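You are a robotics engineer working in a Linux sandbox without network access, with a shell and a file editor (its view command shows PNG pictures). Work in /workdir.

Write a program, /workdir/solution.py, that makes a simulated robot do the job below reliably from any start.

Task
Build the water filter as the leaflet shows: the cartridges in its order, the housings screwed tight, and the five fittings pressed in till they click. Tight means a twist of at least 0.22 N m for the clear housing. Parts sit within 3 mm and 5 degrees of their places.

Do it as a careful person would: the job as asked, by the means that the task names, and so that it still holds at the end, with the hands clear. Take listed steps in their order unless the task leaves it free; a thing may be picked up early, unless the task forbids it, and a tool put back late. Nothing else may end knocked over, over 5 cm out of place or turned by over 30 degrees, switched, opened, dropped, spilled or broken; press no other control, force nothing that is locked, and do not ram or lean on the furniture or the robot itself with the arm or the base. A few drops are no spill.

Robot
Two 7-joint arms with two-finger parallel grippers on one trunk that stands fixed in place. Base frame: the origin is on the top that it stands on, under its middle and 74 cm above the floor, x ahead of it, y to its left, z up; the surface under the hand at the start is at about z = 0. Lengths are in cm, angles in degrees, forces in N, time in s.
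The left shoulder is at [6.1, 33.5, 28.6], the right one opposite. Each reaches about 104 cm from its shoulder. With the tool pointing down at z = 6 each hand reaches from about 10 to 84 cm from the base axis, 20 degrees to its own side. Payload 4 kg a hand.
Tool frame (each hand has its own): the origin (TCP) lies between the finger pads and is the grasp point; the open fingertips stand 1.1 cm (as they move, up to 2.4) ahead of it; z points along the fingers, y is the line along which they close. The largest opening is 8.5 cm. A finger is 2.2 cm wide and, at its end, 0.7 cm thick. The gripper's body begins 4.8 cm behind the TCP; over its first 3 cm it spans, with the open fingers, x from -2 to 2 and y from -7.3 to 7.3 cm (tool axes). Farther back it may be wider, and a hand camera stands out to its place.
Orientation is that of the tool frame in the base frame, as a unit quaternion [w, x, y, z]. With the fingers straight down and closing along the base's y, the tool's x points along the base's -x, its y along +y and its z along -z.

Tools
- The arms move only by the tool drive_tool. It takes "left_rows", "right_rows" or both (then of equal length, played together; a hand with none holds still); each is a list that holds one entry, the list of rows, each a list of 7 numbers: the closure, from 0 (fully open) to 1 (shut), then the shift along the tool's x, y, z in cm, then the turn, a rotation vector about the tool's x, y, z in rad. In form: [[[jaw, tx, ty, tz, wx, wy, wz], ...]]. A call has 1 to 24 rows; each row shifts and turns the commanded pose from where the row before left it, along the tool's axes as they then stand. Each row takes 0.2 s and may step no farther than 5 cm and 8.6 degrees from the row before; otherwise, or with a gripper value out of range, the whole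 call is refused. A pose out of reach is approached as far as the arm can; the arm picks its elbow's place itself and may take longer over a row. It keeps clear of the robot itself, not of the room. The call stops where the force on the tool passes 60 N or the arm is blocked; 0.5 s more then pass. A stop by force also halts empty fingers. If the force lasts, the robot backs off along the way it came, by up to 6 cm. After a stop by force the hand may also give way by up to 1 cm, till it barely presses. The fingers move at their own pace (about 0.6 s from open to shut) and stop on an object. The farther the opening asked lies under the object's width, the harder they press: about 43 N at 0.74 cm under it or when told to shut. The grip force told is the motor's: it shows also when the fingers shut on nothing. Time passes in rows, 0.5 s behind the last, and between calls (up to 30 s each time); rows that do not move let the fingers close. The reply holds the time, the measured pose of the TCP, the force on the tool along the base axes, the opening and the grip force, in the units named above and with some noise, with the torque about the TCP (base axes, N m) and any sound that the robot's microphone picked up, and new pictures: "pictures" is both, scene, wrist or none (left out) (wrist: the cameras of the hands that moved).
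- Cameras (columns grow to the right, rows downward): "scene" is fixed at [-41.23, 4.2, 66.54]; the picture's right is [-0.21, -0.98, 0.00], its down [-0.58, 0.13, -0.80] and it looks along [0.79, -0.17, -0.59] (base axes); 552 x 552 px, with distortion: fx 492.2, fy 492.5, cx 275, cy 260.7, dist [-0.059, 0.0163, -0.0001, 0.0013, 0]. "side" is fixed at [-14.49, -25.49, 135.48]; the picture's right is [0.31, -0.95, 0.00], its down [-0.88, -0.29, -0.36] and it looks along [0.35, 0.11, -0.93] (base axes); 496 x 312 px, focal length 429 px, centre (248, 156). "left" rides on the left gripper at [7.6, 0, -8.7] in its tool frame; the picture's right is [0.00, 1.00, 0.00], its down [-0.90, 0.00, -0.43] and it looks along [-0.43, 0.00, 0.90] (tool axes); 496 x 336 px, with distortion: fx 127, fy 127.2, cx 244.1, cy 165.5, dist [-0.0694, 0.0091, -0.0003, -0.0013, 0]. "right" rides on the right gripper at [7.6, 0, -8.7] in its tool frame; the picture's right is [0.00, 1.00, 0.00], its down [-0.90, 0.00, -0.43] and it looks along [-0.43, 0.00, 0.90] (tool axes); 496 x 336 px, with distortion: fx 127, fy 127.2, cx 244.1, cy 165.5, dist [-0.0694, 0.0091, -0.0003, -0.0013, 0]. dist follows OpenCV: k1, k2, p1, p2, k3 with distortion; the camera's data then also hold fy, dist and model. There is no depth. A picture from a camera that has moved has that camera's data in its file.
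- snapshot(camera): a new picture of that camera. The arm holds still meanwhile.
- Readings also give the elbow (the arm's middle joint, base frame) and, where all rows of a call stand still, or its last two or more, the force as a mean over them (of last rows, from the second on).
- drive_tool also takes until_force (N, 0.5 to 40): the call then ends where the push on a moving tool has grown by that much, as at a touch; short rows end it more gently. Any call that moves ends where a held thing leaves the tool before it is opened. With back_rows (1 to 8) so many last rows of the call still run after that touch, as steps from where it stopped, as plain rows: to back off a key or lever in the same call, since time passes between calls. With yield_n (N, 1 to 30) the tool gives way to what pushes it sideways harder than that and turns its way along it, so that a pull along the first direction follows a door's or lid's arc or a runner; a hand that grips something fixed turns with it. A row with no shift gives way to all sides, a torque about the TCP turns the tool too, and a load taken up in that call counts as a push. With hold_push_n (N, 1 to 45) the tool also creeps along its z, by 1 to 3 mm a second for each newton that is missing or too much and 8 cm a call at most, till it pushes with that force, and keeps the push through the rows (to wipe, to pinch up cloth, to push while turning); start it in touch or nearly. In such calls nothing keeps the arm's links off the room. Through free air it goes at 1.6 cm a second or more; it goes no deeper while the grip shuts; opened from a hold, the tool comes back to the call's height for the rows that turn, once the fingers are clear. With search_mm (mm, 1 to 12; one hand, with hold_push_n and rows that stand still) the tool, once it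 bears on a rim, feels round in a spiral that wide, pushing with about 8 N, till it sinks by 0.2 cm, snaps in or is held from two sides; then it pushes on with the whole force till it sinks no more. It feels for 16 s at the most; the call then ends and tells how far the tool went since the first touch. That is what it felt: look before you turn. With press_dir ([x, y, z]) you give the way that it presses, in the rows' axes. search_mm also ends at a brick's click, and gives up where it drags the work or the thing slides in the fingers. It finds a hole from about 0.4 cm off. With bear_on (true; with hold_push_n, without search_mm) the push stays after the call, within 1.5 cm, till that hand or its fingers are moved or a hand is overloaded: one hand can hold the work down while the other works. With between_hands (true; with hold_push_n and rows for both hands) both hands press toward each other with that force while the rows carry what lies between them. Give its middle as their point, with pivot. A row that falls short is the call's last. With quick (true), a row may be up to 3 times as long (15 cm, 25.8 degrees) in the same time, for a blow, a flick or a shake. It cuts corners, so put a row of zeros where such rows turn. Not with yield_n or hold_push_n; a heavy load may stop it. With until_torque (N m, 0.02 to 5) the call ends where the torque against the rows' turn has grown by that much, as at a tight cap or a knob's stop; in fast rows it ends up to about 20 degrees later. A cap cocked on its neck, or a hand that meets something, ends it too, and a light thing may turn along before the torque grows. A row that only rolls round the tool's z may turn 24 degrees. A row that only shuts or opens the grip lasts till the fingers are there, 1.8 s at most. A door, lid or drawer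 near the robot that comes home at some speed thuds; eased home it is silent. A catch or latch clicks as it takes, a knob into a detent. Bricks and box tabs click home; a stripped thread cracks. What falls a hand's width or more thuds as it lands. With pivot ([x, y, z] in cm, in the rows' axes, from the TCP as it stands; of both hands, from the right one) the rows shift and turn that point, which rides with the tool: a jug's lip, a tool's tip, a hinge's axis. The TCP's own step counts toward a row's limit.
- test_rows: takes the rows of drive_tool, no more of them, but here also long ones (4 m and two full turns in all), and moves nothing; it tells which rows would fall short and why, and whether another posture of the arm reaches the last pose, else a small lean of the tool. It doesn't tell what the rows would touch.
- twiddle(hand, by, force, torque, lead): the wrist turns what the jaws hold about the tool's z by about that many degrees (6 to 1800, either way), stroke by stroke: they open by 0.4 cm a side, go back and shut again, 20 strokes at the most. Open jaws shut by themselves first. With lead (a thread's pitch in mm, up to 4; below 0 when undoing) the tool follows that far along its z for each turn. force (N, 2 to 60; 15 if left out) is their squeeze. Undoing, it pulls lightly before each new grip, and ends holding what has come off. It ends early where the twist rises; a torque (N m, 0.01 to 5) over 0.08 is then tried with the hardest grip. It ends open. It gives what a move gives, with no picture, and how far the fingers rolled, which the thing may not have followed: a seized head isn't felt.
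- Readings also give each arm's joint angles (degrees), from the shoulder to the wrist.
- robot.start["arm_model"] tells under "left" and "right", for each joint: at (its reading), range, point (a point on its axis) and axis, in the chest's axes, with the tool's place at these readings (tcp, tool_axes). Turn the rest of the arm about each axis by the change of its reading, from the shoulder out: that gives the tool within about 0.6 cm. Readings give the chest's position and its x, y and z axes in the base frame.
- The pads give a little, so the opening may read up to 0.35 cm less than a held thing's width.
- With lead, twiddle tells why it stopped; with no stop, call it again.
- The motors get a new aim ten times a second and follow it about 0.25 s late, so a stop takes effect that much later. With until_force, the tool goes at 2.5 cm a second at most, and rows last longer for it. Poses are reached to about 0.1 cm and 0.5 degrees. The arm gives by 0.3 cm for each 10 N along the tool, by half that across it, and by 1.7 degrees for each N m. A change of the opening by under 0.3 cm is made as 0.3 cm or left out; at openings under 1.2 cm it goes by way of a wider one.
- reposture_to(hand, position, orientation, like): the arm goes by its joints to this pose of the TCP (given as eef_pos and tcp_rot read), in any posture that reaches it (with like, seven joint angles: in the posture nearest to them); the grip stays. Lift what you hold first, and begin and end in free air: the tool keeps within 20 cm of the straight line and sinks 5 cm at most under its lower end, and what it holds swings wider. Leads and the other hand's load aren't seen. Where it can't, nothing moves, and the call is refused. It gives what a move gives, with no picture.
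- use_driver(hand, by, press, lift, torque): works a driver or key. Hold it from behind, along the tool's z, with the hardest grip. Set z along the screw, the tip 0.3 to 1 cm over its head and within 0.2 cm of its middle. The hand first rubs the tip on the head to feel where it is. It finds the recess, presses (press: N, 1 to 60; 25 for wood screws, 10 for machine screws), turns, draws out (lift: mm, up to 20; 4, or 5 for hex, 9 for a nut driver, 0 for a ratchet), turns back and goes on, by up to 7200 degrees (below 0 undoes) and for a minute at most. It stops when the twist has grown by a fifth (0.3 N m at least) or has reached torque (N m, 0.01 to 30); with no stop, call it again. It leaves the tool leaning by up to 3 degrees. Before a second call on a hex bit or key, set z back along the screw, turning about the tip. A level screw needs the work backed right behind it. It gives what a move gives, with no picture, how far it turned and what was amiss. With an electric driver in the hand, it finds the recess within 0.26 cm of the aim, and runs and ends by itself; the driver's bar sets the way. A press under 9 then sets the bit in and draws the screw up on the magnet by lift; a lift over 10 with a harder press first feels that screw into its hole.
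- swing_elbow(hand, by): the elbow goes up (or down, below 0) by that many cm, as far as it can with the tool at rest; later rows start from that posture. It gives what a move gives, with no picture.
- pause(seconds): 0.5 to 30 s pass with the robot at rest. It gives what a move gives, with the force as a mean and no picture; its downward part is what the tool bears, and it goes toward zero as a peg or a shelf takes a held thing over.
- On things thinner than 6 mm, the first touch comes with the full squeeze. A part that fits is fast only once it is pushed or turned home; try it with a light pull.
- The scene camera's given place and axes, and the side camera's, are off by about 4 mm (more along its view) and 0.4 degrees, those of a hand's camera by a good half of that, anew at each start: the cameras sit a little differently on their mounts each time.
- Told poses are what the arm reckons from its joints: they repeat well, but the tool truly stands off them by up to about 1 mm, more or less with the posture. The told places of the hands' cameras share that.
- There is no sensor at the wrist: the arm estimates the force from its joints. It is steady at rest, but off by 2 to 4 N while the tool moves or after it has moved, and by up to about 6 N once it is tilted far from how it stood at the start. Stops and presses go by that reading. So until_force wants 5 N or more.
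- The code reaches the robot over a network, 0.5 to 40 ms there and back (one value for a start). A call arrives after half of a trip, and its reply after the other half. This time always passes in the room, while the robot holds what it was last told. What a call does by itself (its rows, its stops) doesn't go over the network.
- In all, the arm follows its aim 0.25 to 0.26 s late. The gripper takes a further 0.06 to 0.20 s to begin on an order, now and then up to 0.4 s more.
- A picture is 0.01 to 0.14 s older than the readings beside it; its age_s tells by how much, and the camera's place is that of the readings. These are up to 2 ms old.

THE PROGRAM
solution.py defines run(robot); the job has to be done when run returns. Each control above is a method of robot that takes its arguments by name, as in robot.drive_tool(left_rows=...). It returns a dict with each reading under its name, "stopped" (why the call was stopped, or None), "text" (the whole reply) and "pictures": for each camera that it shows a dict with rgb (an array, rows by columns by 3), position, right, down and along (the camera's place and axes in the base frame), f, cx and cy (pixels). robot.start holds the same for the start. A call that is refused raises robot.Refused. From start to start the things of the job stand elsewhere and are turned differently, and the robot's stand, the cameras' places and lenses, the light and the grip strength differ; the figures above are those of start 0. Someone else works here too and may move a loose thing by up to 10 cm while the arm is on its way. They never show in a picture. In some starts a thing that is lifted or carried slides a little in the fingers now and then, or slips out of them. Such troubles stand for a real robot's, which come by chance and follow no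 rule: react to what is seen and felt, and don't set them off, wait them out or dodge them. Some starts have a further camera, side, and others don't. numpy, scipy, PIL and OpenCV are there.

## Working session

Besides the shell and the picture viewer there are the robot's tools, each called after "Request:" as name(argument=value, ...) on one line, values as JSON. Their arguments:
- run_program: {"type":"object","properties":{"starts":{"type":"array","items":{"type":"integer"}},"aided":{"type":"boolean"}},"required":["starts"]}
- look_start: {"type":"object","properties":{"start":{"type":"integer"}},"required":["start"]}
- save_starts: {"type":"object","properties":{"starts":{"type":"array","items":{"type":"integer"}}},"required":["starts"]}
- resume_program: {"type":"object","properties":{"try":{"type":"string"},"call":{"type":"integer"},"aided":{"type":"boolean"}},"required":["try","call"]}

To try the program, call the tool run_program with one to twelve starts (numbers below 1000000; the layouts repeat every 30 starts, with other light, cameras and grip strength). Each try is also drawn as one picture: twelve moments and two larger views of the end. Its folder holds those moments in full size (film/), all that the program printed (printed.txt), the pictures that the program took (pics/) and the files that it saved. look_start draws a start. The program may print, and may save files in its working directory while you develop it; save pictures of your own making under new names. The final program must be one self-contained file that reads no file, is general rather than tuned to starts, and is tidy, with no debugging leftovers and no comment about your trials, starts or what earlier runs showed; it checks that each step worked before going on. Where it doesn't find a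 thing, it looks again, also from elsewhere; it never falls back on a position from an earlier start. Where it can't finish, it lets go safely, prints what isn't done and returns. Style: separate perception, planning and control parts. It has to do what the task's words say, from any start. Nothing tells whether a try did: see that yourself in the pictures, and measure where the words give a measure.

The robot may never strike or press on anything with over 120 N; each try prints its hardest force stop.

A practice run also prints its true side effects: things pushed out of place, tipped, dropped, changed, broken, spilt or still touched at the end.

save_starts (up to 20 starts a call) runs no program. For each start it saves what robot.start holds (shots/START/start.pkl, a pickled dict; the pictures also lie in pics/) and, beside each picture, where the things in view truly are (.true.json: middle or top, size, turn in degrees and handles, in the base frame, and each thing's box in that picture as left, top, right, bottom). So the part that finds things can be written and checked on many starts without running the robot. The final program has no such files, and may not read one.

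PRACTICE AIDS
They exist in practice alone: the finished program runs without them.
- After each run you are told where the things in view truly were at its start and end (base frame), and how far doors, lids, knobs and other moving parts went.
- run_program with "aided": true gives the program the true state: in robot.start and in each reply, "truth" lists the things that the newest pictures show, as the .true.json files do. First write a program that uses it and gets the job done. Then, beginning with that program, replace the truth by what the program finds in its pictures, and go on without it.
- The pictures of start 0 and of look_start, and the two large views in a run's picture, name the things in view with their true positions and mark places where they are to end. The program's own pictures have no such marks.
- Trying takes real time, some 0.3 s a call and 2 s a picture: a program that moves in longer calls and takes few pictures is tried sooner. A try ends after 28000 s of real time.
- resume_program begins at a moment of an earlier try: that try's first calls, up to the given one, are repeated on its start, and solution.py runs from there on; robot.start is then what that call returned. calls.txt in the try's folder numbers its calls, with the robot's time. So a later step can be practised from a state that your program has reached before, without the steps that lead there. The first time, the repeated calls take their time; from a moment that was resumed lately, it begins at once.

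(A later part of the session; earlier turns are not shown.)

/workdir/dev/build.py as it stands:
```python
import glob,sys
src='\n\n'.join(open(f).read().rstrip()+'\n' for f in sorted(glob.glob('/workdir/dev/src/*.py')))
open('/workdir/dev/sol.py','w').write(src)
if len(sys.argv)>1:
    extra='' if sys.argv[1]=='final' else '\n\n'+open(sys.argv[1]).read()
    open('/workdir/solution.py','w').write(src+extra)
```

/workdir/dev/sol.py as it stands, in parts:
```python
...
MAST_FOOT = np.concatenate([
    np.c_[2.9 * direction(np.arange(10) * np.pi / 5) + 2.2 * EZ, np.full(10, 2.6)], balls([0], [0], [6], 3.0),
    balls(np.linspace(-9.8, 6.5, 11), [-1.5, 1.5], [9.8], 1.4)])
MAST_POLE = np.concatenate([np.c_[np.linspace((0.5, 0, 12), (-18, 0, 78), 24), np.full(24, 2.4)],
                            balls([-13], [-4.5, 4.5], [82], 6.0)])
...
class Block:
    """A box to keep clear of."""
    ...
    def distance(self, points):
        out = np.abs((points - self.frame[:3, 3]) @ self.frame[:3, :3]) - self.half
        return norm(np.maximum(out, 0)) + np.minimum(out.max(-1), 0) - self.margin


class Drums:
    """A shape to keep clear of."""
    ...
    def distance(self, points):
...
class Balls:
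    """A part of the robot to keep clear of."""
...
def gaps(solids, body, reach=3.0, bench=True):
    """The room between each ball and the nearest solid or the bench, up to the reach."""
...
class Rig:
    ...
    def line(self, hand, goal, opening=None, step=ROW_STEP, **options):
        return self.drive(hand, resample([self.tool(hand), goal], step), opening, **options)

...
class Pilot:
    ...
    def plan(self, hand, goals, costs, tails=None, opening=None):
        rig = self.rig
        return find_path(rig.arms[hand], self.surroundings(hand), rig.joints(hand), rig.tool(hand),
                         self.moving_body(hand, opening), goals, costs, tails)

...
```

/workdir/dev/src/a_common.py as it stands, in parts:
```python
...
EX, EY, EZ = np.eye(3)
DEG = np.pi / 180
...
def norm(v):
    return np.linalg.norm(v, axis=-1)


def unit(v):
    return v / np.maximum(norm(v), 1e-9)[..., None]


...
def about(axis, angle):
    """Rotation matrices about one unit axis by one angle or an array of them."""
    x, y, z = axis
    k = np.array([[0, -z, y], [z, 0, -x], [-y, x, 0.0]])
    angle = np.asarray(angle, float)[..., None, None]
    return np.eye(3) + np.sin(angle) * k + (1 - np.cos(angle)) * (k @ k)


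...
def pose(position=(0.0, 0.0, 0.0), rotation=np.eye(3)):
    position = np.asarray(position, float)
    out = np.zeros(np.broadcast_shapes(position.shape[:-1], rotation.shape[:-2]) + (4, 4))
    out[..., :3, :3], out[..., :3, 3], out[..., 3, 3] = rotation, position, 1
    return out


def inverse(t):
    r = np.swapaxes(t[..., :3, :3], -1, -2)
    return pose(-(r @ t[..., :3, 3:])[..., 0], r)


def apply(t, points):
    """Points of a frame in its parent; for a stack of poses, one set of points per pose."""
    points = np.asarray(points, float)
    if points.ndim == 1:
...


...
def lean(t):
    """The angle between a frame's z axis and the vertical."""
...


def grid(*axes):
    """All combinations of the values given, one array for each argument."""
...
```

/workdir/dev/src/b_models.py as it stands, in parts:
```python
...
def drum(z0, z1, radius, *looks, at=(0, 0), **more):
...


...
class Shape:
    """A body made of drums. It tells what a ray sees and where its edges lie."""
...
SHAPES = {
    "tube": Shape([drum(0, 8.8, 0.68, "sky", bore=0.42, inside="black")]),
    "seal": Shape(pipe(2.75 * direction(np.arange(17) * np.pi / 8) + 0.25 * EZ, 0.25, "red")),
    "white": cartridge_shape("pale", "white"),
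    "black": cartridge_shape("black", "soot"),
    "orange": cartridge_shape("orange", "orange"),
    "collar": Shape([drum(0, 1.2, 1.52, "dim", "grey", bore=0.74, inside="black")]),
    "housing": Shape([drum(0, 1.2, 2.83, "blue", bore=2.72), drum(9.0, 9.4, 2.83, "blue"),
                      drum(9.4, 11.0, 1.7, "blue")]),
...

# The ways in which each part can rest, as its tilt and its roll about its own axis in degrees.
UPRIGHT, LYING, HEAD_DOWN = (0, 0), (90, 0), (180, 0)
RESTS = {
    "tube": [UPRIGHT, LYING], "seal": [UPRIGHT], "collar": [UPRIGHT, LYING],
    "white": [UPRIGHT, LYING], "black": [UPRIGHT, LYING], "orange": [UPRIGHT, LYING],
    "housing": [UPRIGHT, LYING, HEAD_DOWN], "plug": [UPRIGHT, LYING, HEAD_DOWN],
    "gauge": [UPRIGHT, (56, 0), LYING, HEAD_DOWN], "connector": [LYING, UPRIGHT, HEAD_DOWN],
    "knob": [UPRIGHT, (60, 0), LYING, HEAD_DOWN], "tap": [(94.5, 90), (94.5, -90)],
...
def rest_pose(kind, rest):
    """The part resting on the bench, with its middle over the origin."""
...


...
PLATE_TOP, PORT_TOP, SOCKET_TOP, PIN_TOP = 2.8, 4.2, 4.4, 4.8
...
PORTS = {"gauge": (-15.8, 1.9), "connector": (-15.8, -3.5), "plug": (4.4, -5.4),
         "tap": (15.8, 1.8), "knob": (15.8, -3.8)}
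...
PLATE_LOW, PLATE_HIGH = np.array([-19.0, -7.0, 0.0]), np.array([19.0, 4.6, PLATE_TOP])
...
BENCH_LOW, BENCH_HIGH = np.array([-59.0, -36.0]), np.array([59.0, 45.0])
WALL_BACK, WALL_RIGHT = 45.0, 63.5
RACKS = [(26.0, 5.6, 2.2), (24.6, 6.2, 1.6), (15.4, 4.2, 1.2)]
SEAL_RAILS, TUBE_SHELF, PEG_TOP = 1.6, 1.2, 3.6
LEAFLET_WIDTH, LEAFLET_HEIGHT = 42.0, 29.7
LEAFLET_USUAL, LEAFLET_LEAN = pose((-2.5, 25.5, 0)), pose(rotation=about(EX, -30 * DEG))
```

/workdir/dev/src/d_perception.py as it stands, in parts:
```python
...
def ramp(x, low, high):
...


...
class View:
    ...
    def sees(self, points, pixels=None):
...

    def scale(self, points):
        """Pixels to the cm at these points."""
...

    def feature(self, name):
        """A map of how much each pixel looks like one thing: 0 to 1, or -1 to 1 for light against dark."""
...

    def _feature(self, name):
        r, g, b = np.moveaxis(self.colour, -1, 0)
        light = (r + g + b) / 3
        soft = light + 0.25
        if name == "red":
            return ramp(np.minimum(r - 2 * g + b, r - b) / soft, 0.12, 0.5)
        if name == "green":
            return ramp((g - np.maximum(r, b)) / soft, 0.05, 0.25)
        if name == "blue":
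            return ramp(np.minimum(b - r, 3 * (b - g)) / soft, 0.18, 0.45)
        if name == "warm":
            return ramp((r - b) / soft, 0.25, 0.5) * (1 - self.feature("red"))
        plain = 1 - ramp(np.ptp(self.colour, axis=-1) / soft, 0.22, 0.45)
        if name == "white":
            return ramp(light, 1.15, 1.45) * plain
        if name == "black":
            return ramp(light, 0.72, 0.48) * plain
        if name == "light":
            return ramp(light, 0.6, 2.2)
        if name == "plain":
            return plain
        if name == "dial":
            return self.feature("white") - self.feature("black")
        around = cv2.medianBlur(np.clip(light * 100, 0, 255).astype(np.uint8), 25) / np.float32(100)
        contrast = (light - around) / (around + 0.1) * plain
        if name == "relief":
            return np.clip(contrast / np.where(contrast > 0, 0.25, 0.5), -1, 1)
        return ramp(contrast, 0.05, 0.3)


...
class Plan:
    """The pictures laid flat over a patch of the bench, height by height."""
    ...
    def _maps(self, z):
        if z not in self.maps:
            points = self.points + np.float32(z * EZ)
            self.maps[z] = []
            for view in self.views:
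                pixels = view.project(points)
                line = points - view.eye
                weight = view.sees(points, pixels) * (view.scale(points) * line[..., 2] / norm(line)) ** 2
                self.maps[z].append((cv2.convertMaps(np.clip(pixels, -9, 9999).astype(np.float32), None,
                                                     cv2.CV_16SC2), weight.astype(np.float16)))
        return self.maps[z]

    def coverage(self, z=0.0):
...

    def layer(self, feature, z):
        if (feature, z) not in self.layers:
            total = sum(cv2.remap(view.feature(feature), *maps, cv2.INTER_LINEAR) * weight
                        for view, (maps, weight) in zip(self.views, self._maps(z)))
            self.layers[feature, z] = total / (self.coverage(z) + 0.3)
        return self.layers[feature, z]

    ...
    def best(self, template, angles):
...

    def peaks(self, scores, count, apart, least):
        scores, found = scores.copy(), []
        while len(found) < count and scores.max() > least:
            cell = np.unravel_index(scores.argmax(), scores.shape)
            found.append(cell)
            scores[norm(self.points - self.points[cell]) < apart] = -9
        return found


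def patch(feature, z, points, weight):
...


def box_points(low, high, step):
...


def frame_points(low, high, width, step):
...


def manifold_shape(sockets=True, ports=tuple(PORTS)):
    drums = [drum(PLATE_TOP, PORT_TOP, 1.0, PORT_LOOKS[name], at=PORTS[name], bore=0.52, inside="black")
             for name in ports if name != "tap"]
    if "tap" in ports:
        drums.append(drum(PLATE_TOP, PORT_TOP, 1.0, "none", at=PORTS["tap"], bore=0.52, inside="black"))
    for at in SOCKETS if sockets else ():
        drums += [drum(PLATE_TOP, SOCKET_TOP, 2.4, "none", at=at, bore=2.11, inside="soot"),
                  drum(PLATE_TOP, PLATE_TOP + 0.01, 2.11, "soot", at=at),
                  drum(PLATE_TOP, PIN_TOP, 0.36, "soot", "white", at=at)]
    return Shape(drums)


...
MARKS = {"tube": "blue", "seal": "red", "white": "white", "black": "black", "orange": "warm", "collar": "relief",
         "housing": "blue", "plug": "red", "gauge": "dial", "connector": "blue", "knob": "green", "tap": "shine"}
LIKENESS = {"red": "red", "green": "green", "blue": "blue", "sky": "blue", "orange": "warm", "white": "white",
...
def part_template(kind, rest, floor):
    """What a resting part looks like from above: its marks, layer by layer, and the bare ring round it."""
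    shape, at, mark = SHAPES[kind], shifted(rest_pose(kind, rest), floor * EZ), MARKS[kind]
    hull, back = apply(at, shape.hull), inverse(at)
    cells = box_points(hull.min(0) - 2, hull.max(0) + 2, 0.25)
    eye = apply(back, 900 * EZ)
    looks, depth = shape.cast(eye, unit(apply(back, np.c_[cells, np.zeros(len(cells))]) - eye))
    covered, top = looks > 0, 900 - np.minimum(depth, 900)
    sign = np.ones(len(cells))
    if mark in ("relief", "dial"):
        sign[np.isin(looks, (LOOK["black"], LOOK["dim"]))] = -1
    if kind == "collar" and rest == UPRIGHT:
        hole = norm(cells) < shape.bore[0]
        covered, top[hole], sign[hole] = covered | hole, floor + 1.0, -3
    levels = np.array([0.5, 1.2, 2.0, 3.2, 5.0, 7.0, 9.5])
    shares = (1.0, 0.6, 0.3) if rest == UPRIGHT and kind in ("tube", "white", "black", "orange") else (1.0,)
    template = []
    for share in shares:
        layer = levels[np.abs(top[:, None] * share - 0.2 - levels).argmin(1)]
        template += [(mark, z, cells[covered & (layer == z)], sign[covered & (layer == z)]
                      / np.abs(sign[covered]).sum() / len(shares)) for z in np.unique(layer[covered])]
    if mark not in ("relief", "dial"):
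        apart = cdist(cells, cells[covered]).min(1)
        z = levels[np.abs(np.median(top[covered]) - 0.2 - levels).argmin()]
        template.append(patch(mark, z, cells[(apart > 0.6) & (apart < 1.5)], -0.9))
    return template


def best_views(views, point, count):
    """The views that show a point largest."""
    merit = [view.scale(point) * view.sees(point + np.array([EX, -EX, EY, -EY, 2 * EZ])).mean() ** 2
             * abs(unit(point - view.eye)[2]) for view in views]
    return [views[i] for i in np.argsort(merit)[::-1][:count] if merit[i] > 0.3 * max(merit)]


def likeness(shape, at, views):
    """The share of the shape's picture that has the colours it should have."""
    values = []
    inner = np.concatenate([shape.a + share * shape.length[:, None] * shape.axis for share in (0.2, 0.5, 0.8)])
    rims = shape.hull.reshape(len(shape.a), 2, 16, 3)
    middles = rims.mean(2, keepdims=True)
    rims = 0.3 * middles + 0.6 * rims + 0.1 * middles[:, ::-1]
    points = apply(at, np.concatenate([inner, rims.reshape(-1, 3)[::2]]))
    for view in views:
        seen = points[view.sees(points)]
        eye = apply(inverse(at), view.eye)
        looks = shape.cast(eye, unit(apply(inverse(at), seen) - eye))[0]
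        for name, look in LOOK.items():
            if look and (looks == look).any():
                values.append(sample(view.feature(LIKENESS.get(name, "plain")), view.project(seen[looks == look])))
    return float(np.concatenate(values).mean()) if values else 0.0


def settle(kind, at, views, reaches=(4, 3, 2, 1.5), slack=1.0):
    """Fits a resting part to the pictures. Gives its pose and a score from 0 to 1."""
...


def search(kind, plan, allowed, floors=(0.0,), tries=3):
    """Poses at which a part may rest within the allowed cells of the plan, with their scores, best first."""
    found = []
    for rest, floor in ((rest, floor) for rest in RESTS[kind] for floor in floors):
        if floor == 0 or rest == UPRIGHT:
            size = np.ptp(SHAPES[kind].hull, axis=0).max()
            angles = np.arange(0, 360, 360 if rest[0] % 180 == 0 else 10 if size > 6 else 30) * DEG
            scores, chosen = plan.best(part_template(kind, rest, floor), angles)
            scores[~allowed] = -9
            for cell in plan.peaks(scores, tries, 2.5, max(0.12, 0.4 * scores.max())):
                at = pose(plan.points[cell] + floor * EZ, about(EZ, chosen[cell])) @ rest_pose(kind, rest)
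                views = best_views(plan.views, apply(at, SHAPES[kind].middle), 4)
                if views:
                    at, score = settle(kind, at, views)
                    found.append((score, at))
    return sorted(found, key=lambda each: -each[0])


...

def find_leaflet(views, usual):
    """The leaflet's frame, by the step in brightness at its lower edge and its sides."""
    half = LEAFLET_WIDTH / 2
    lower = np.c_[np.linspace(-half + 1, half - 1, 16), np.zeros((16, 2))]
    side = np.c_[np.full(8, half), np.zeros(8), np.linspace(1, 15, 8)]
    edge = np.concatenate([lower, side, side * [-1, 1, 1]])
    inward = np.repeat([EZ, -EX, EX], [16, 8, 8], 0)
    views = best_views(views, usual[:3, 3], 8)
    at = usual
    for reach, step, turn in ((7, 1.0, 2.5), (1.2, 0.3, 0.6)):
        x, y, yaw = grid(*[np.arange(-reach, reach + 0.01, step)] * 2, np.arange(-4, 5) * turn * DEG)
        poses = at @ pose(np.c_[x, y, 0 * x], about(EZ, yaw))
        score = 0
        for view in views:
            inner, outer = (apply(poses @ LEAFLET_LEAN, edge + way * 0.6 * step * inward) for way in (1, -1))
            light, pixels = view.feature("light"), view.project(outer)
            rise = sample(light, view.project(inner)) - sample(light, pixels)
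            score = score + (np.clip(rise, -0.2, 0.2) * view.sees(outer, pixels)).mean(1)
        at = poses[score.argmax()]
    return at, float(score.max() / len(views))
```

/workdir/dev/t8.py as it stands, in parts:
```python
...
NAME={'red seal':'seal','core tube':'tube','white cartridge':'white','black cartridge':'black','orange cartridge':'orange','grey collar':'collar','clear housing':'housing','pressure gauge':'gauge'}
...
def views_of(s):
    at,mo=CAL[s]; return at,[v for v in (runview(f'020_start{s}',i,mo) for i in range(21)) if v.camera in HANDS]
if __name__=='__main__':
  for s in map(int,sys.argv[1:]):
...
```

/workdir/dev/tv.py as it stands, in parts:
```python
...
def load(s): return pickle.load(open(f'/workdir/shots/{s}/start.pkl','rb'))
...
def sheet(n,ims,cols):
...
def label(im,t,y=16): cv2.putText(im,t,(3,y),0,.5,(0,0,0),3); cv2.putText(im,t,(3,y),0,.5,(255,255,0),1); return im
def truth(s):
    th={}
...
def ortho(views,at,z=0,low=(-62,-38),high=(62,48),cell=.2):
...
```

View /workdir/v/parts.png

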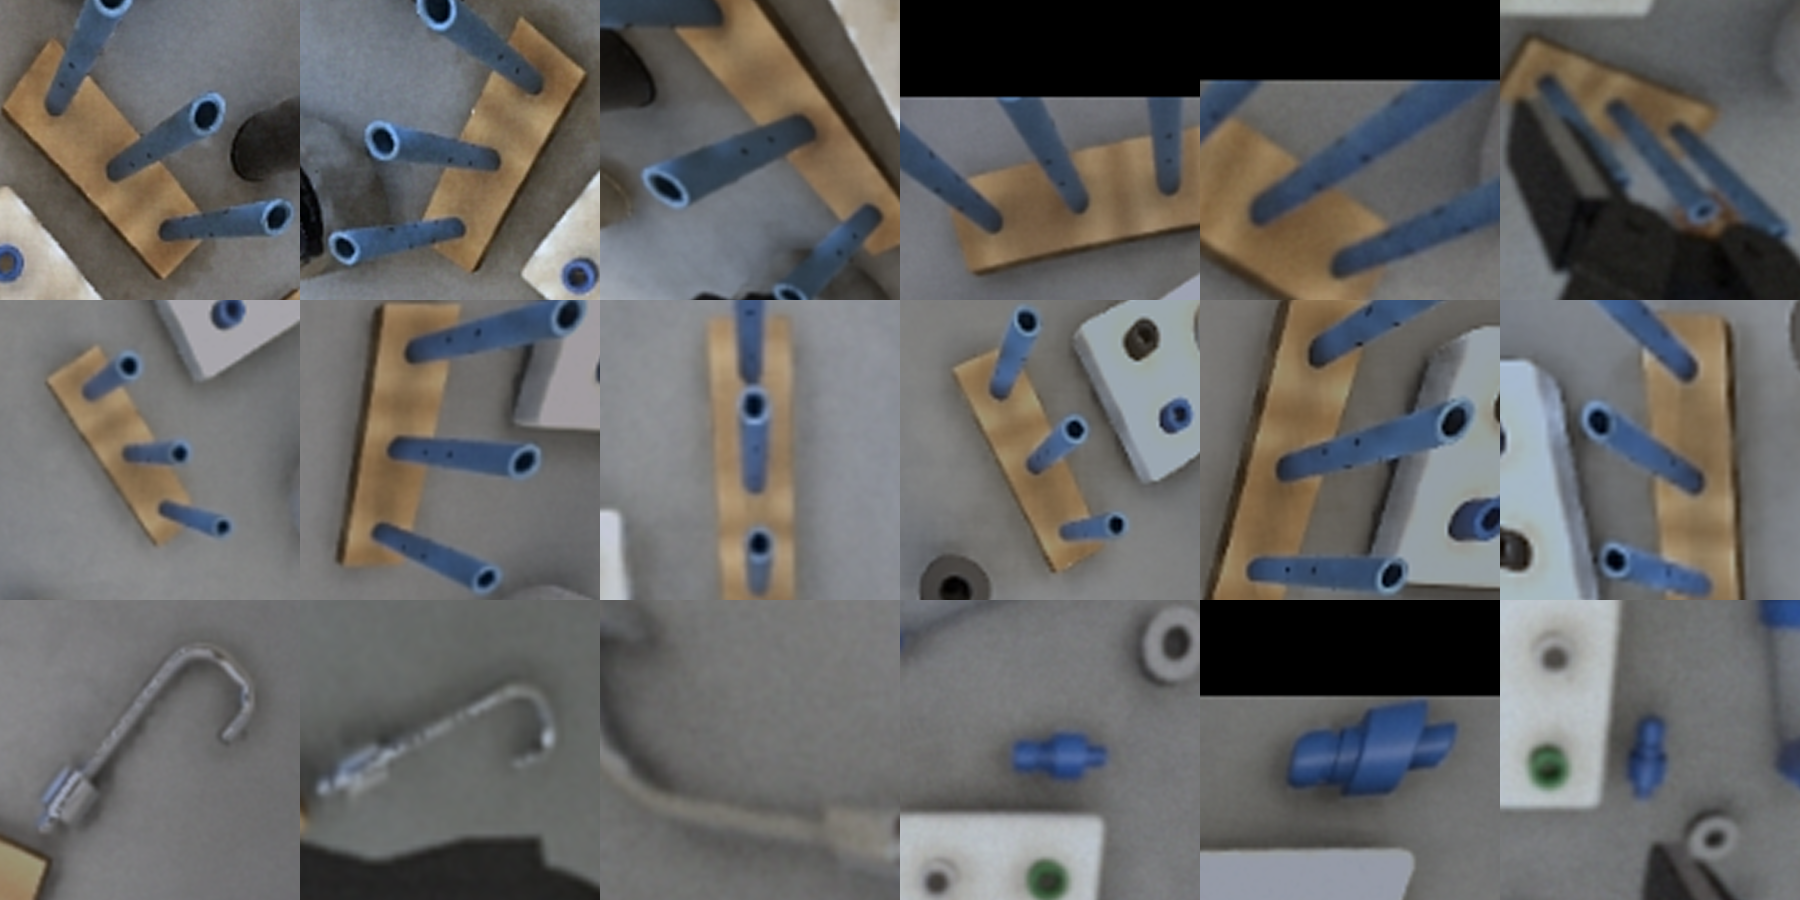

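```bash
cd /workdir/dev; python3 - <<'E'
s=open('src/d_perception.py').read()
s=s.replace('"tap": "shine"}','"tap": "relief"}')
s=s.replace('''        if name == "relief":
            return np.clip(contrast / np.where(contrast > 0, 0.25, 0.5), -1, 1)
        return ramp(contrast, 0.05, 0.3)
''','''        return np.clip(contrast / np.where(contrast > 0, 0.25, 0.5), -1, 1)
''')
s=s.replace('''    if mark not in ("relief", "dial"):
        apart = cdist(cells, cells[covered]).min(1)
        z = levels[np.abs(np.median(top[covered]) - 0.2 - levels).argmin()]
        template.append(patch(mark, z, cells[(apart > 0.6) & (apart < 1.5)], -0.9))
''','''    if kind not in ("collar", "gauge"):
        apart = cdist(cells, cells[covered]).min(1) * (1.8 if kind == "tap" else 1)
        z = levels[np.abs(np.median(top[covered]) - 0.2 - levels).argmin()]
        template.append(patch(mark, z, cells[(apart > 0.6) & (apart < 1.5)], -0.9))
''')
a=s.index('def best_views'); b=s.index('def likeness')
s=s[:a]+'''def best_views(views, point, count):
    """The views that show a point best: large, from above and not at the picture's edge."""
    merit = []
    for view in views:
        ray = unit(point - view.eye)
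        merit.append(view.scale(point) * view.sees(point + np.array([EX, -EX, EY, -EY, 2 * EZ])).mean() ** 2
                     * abs(ray[2]) * ramp(ray @ view.frame[:3, 2], 0.4, 0.8))
    return [views[i] for i in np.argsort(merit)[::-1][:count] if merit[i] > 0.3 * max(merit)]


'''+s[b:]
a=s.index('def search'); b=s.index('def find_leaflet')
s=s[:a]+'''def search(kind, plan, floors, tries):
    """Poses at which a part may rest, with their scores, best first. A floor is a height and its cells."""
    found = []
    size = np.ptp(SHAPES[kind].hull, axis=0).max()
    for floor, allowed, rests in floors:
        for rest in rests if allowed.any() else ():
            angles = np.arange(0, 360, 360 if rest[0] % 180 == 0 else 7.5 if size > 6 else 30) * DEG
            scores, chosen = plan.best(part_template(kind, rest, floor), angles)
            scores[~allowed] = -9
            for cell in plan.peaks(scores, tries, 2.5, max(0.06, 0.35 * scores.max())):
                at = pose(plan.points[cell] + floor * EZ, about(EZ, chosen[cell])) @ rest_pose(kind, rest)
                views = best_views(plan.views, apply(at, SHAPES[kind].middle), 4)
                if views:
                    found.append(settle(kind, at, views)[::-1])
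    return sorted(found, key=lambda each: -each[0])


def find_racks(plan, allowed):
    """The poses of the wooden racks, by name."""
    racks = {}
    for name, size in RACKS.items():
        low, high = -size / 2, size / 2
        template = [patch("warm", size[2], box_points(low, high, 0.4), 1),
                    patch("warm", size[2], frame_points(low, high, 1.5, 0.4), -1)]
        if name == "seal":
            template.append(patch("red", size[2], box_points(low, high, 0.4), 4))
        scores, angles = plan.best(template, np.arange(0, 180, 2) * DEG)
        for taken, at in racks.items():
            allowed = allowed & ~plan.within(at, -RACKS[taken] / 2 - 1, RACKS[taken] / 2 + 1)
        scores[~allowed] = -9
        cell = np.unravel_index(scores.argmax(), scores.shape)
        if scores[cell] > 0.15:
            racks[name] = pose(plan.points[cell], about(EZ, angles[cell]))
    return racks


'''+s[b:]
s=s.replace('''    def peaks(self''','''    def within(self, frame, low, high):
        local = apply(inverse(frame), self.points.reshape(-1, 3))[:, :2]
        return ((local > low[:2]) & (local < high[:2])).all(1).reshape(self.points.shape[:2])

    def peaks(self''')
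s=s.replace('''                weight = view.sees(points, pixels) * (view.scale(points) * line[..., 2] / norm(line)) ** 2
''','''                weight = view.sees(points, pixels) * ramp(unit(line) @ view.frame[:3, 2], 0.3, 0.7)
                weight *= (view.scale(points) * line[..., 2] / norm(line)) ** 2
''')
s=s.replace('''            total = sum(cv2.remap(view.feature(feature), *maps, cv2.INTER_LINEAR) * weight
                        for view, (maps, weight) in zip(self.views, self._maps(z)))
            self.layers[feature, z] = total / (self.coverage(z) + 0.3)
''','''            total = sum(cv2.remap(view.feature(feature), *maps, cv2.INTER_LINEAR) * weight
                        for view, (maps, weight) in zip(self.views, self._maps(z)))
            self.layers[feature, z] = total / (self.coverage(z) + 0.3)
''')
open('src/d_perception.py','w').write(s)
s=open('src/b_models.py').read()
s=s.replace('''RACKS = [(26.0, 5.6, 2.2), (24.6, 6.2, 1.6), (15.4, 4.2, 1.2)]
SEAL_RAILS, TUBE_SHELF, PEG_TOP = 1.6, 1.2, 3.6
''','''RACKS = {"seal": np.array([24.6, 6.2, 1.6]), "spare": np.array([26.0, 5.6, 2.2]), "tube": np.array([15.4, 4.2, 1.2])}
PEGS = Shape([drum(1.2, 3.6, 0.35, "wood", at=(x, 0)) for x in (-5.2, 0, 5.2)])
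''')
s=s.replace('''    "housing": Shape([drum(0, 1.2, 2.83''','''    "housing": Shape([drum(0, 1.2, 2.83''')
s=s.replace('''# The ways in which each part can rest''','''BULKS = {**SHAPES, "housing": Shape([drum(0, 9.4, 2.83, "blue"), drum(9.4, 11.0, 1.7, "blue")])}
KIT = {"housing": 3, "tube": 3, "seal": 3, "orange": 1, "black": 1, "white": 1, "gauge": 1, "knob": 1, "plug": 1,
       "connector": 1, "collar": 3, "tap": 1}

# The ways in which each part can rest''')
open('src/b_models.py','w').write(s)
E
cat > src/f_world.py <<'E'
# ======================================================================================
# Planning: the things on the bench
# ======================================================================================

SURE = 0.22


@dataclass(eq=False)
class Thing:
    kind: str
    at: np.ndarray
    built: bool = False

    @property
    def shape(self):
        return SHAPES[self.kind]

    @property
    def centre(self):
        return apply(self.at, self.shape.middle)

    def solid(self, margin=0.0):
        return Drums(BULKS[self.kind], self.at, margin)


class World:
    """Where everything is, as far as the pictures have shown."""

    def __init__(self, manifold):
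        self.manifold = self.room = manifold
        self.leaflet, self.racks, self.things, self.surveyed = manifold @ LEAFLET_USUAL, {}, [], False

    def solids(self, without=()):
        half = LEAFLET_WIDTH / 2
        solids = [Block(self.room, (-200, WALL_BACK, -1), (200, 200, 200)),
                  Block(self.room, (WALL_RIGHT, -200, -1), (200, 200, 200)),
                  Block(self.leaflet @ LEAFLET_LEAN, (-half, 0, 0), (half, 25, LEAFLET_HEIGHT),
                        0.6 if self.surveyed else 4.5),
                  Balls(MAST_FOOT, 0.3), Balls(MAST_POLE, 1.0),
                  Block(self.manifold, PLATE_LOW, PLATE_HIGH), Drums(manifold_shape(), self.manifold)]
        for name, at in self.racks.items():
            size = RACKS[name] + (0.3, 0.3, 0)
            solids.append(Block(at, size * (-0.5, -0.5, 0), size * (0.5, 0.5, 1) - 0.1 * (name == "seal") * EZ))
            solids += [Drums(PEGS, at)] * (name == "tube")
        return solids + [thing.solid() for thing in self.things if thing not in without]

    def plan_of(self, views, centre=None, radius=None):
        """The pictures laid flat over the whole bench or round a point."""
        if centre is not None:
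            return Plan(views, centre[:2] - radius - 8, centre[:2] + radius + 8, 0.3 if radius < 8 else 0.4)
        corners = apply(self.room, np.c_[np.stack(grid(*zip(BENCH_LOW, BENCH_HIGH)), -1), np.zeros(4)])
        return Plan(views, corners.min(0)[:2], corners.max(0)[:2], 0.5)

    def open_bench(self, plan):
        half = LEAFLET_WIDTH / 2
        return (plan.within(self.room, BENCH_LOW, BENCH_HIGH) & ~plan.within(self.manifold, PLATE_LOW, PLATE_HIGH)
                & ~plan.within(self.leaflet, (-half, 0), (half, 40)))

    def floors(self, plan, kind, without=(), anywhere=False):
        """The heights at which a part may rest, with the free cells and the ways of resting for each."""
        points = plan.points.reshape(-1, 3)
        free = np.ones(len(points), bool)
        for thing in self.things:
            if thing not in without:
                level = np.c_[points[:, :2], np.full(len(points), thing.centre[2]), np.zeros(len(points))]
                free &= gaps([thing.solid()], level, 1.0, bench=False) > 0.5
                free &= norm(points[:, :2] - thing.centre[:2]) > (3.2 if thing.kind == "seal" else 0)
        free = free.reshape(plan.points.shape[:2])
        bench, floors = self.open_bench(plan) & free, []
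        for name, at in self.racks.items():
            top = plan.within(at, -RACKS[name] / 2, RACKS[name] / 2)
            bench &= ~plan.within(at, -RACKS[name] / 2 + 1, RACKS[name] / 2 - 1)
            if name == kind or anywhere:
                floors.append((float(RACKS[name][2]), top & free, RESTS[kind] if anywhere else [UPRIGHT]))
        if anywhere:
            plate = plan.within(self.manifold, PLATE_LOW, PLATE_HIGH) & free
            for port in PORTS.values():
                plate &= norm(plan.points - apply(self.manifold, (*port, 0))) > 1.5
            floors.append((PLATE_TOP, plate, RESTS[kind]))
        return floors + [(0.0, bench, RESTS[kind])]

    def take_stock(self, plan, anywhere=False):
        """Adds the parts of the kit that the plan shows and that aren't known yet. Gives the doubtful finds."""
        doubtful = []
        for kind, count in KIT.items():
            missing = count - sum(thing.kind == kind for thing in self.things)
            found = search(kind, plan, self.floors(plan, kind, (), anywhere), missing + 3) if missing else []
            for score, at in found:
                thing = Thing(kind, at)
                if missing and all(norm(thing.centre - known.centre) > 2.6 and
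                                   known.solid().distance(thing.centre[None])[0] > 0 for known in self.things):
                    missing -= 1
                    if score > SURE:
                        self.things.append(thing)
                    else:
                        doubtful.append(thing)
        return doubtful
E
sed -i 's/^def manifold_shape/@lru_cache(None)\ndef manifold_shape/' src/d_perception.py
python3 build.py; python3 - <<'E'
s=open('t8.py').read()
a=s.index("if __name__")
s=s[:a]+'''def survey(s):
    at,vs=views_of(s); w=World(at)
    w.leaflet,sc=find_leaflet(vs,w.leaflet); plan=w.plan_of(vs); w.racks=find_racks(plan,w.open_bench(plan)); w.surveyed=True
    return w,vs,w.take_stock(plan)
if __name__=='__main__':
  for s in map(int,sys.argv[1:]):
    t=time.process_time(); w,vs,doubt=survey(s); T=truth(s); line=''; at=w.manifold
    for th in w.things+doubt:
        sc=settle(th.kind,th.at,best_views(vs,th.centre,4),(1.5,))[1]
        d=min([norm(th.centre-t['centre']) for t in T if NAME[t['name']]==th.kind],default=None)
        if d is None or d>.3 or sc<.35: line+=f" {'?'*(th in doubt)}{th.kind[:4]}:{sc:.2f}/{np.degrees(lean(th.at)):.0f}"+(f"[{d:.1f}]" if d is not None else '')
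    print(s,len(w.things),len(w.racks),line,'cpu %.0f'%(time.process_time()-t)); pickle.dump(w,open(f'/workdir/dev/worlds/{s}.pkl','wb'))
'''
open('t8.py','w').write(s)
E
mkdir -p worlds; (python3 t8.py 0 1 2 3 4 5 > /tmp/a.txt &  python3 t8.py 6 7 8 9 10 11 > /tmp/b.txt; wait); cat /tmp/a.txt /tmp/b.txt
```

```text
0 20 3  knob:0.39/0 plug:0.82/180 conn:0.58/90 tap:0.45/94 cpu 21
1 20 3  knob:0.50/0 plug:0.74/180 conn:0.55/90 tap:0.36/94 cpu 20
2 17 3  tube:0.31/0[1.2] tube:0.27/0[1.2] seal:0.31/0[0.2] seal:0.25/0[0.2] knob:0.41/0 plug:0.73/180 conn:0.67/90 tap:0.42/95 ?tube:0.22/0[1.2] ?oran:0.12/90[1.8] ?whit:0.19/90[54.9] cpu 11
3 19 3  tube:0.30/0[0.4] tube:0.28/0[0.1] seal:0.31/0[0.4] knob:0.39/0 plug:0.70/180 conn:0.66/90 coll:0.22/0[36.1] tap:0.43/94 ?whit:0.18/90[71.1] cpu 12
4 17 3  hous:0.32/90[0.1] tube:0.25/0[1.2] seal:0.29/0[0.1] knob:0.44/0 plug:0.62/180 conn:0.30/90 tap:0.36/95 ?tube:0.22/90[55.9] ?tube:0.20/0[1.2] ?seal:0.21/0[0.2] cpu 12
5 20 3  knob:0.28/180 plug:0.60/180 conn:0.60/90 tap:0.34/95 cpu 11
6 20 3  gaug:0.43/56[0.3] knob:0.43/0 plug:0.69/90 conn:0.65/90 tap:0.54/94 cpu 21
7 20 3  hous:0.35/90[0.1] tube:0.41/0[1.2] tube:0.37/0[1.2] tube:0.35/0[1.2] seal:0.35/0[0.1] knob:0.31/0 plug:0.68/180 conn:0.48/90 coll:0.78/90[26.0] tap:0.31/95 cpu 11
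8 20 3  knob:0.45/0 plug:0.80/180 conn:0.71/90 tap:0.59/95 cpu 11
9 20 3  knob:0.41/0 plug:0.69/180 conn:0.55/90 tap:0.47/94 cpu 12
10 19 3  hous:0.33/90[0.3] tube:0.25/0[1.2] tube:0.24/90[76.4] oran:0.27/90[54.5] knob:0.49/0 plug:0.70/180 conn:0.63/90 coll:0.36/90[19.1] tap:0.54/94 ?tube:0.21/90[34.7] cpu 12
11 19 3  hous:0.29/0[0.2] tube:0.32/0[1.2] tube:0.24/0[1.2] seal:0.33/0[0.1] seal:0.32/0[0.2] seal:0.31/0[0.1] knob:0.32/180 plug:0.65/180 conn:0.54/90 tap:0.41/94 ?tube:0.15/90[64.0] cpu 11
```

```bash
cd /workdir/dev; cat >> tv.py <<'E'
def overlay(w,vs,z=1.2,cell=.14,low=(-62,-38),high=(62,36)):
    im=ortho(vs,w.room,z,low,high,cell); back=inverse(w.room)
    def px(p): p=apply(back,p); return np.c_[(p[:,0]-low[0])/cell,(high[1]-p[:,1])/cell].astype(np.int32)
    for n,a in w.racks.items():
        q=px(apply(a,RACKS[n]*np.array([[-.5,-.5,0],[.5,-.5,0],[.5,.5,0],[-.5,.5,0]]))); cv2.polylines(im,[q],True,(0,255,255),1); cv2.putText(im,n,tuple(q[0]),0,.4,(0,255,255))
    cv2.polylines(im,[px(apply(w.leaflet,np.array([[-21,4,0],[-21,0,0],[21,0,0],[21,4,0.]])))],False,(0,255,0),1)
    for t in w.things:
        q=px(apply(t.at,t.shape.hull)); cv2.polylines(im,[cv2.convexHull(q)],True,(255,255,0),1); cv2.putText(im,t.kind[:4],tuple(q.max(0)),0,.4,(255,255,0))
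    return im
E
cat > t9.py <<'E'
from t8 import *
ims=[]
for s in map(int,sys.argv[1:]):
    w=pickle.load(open(f'worlds/{s}.pkl','rb')); ims.append(label(overlay(w,views_of(s)[1]),str(s)))
sheet('ortho',ims,2)
E
python3 t9.py 2 3 4 10
```

```text
(no output)
```

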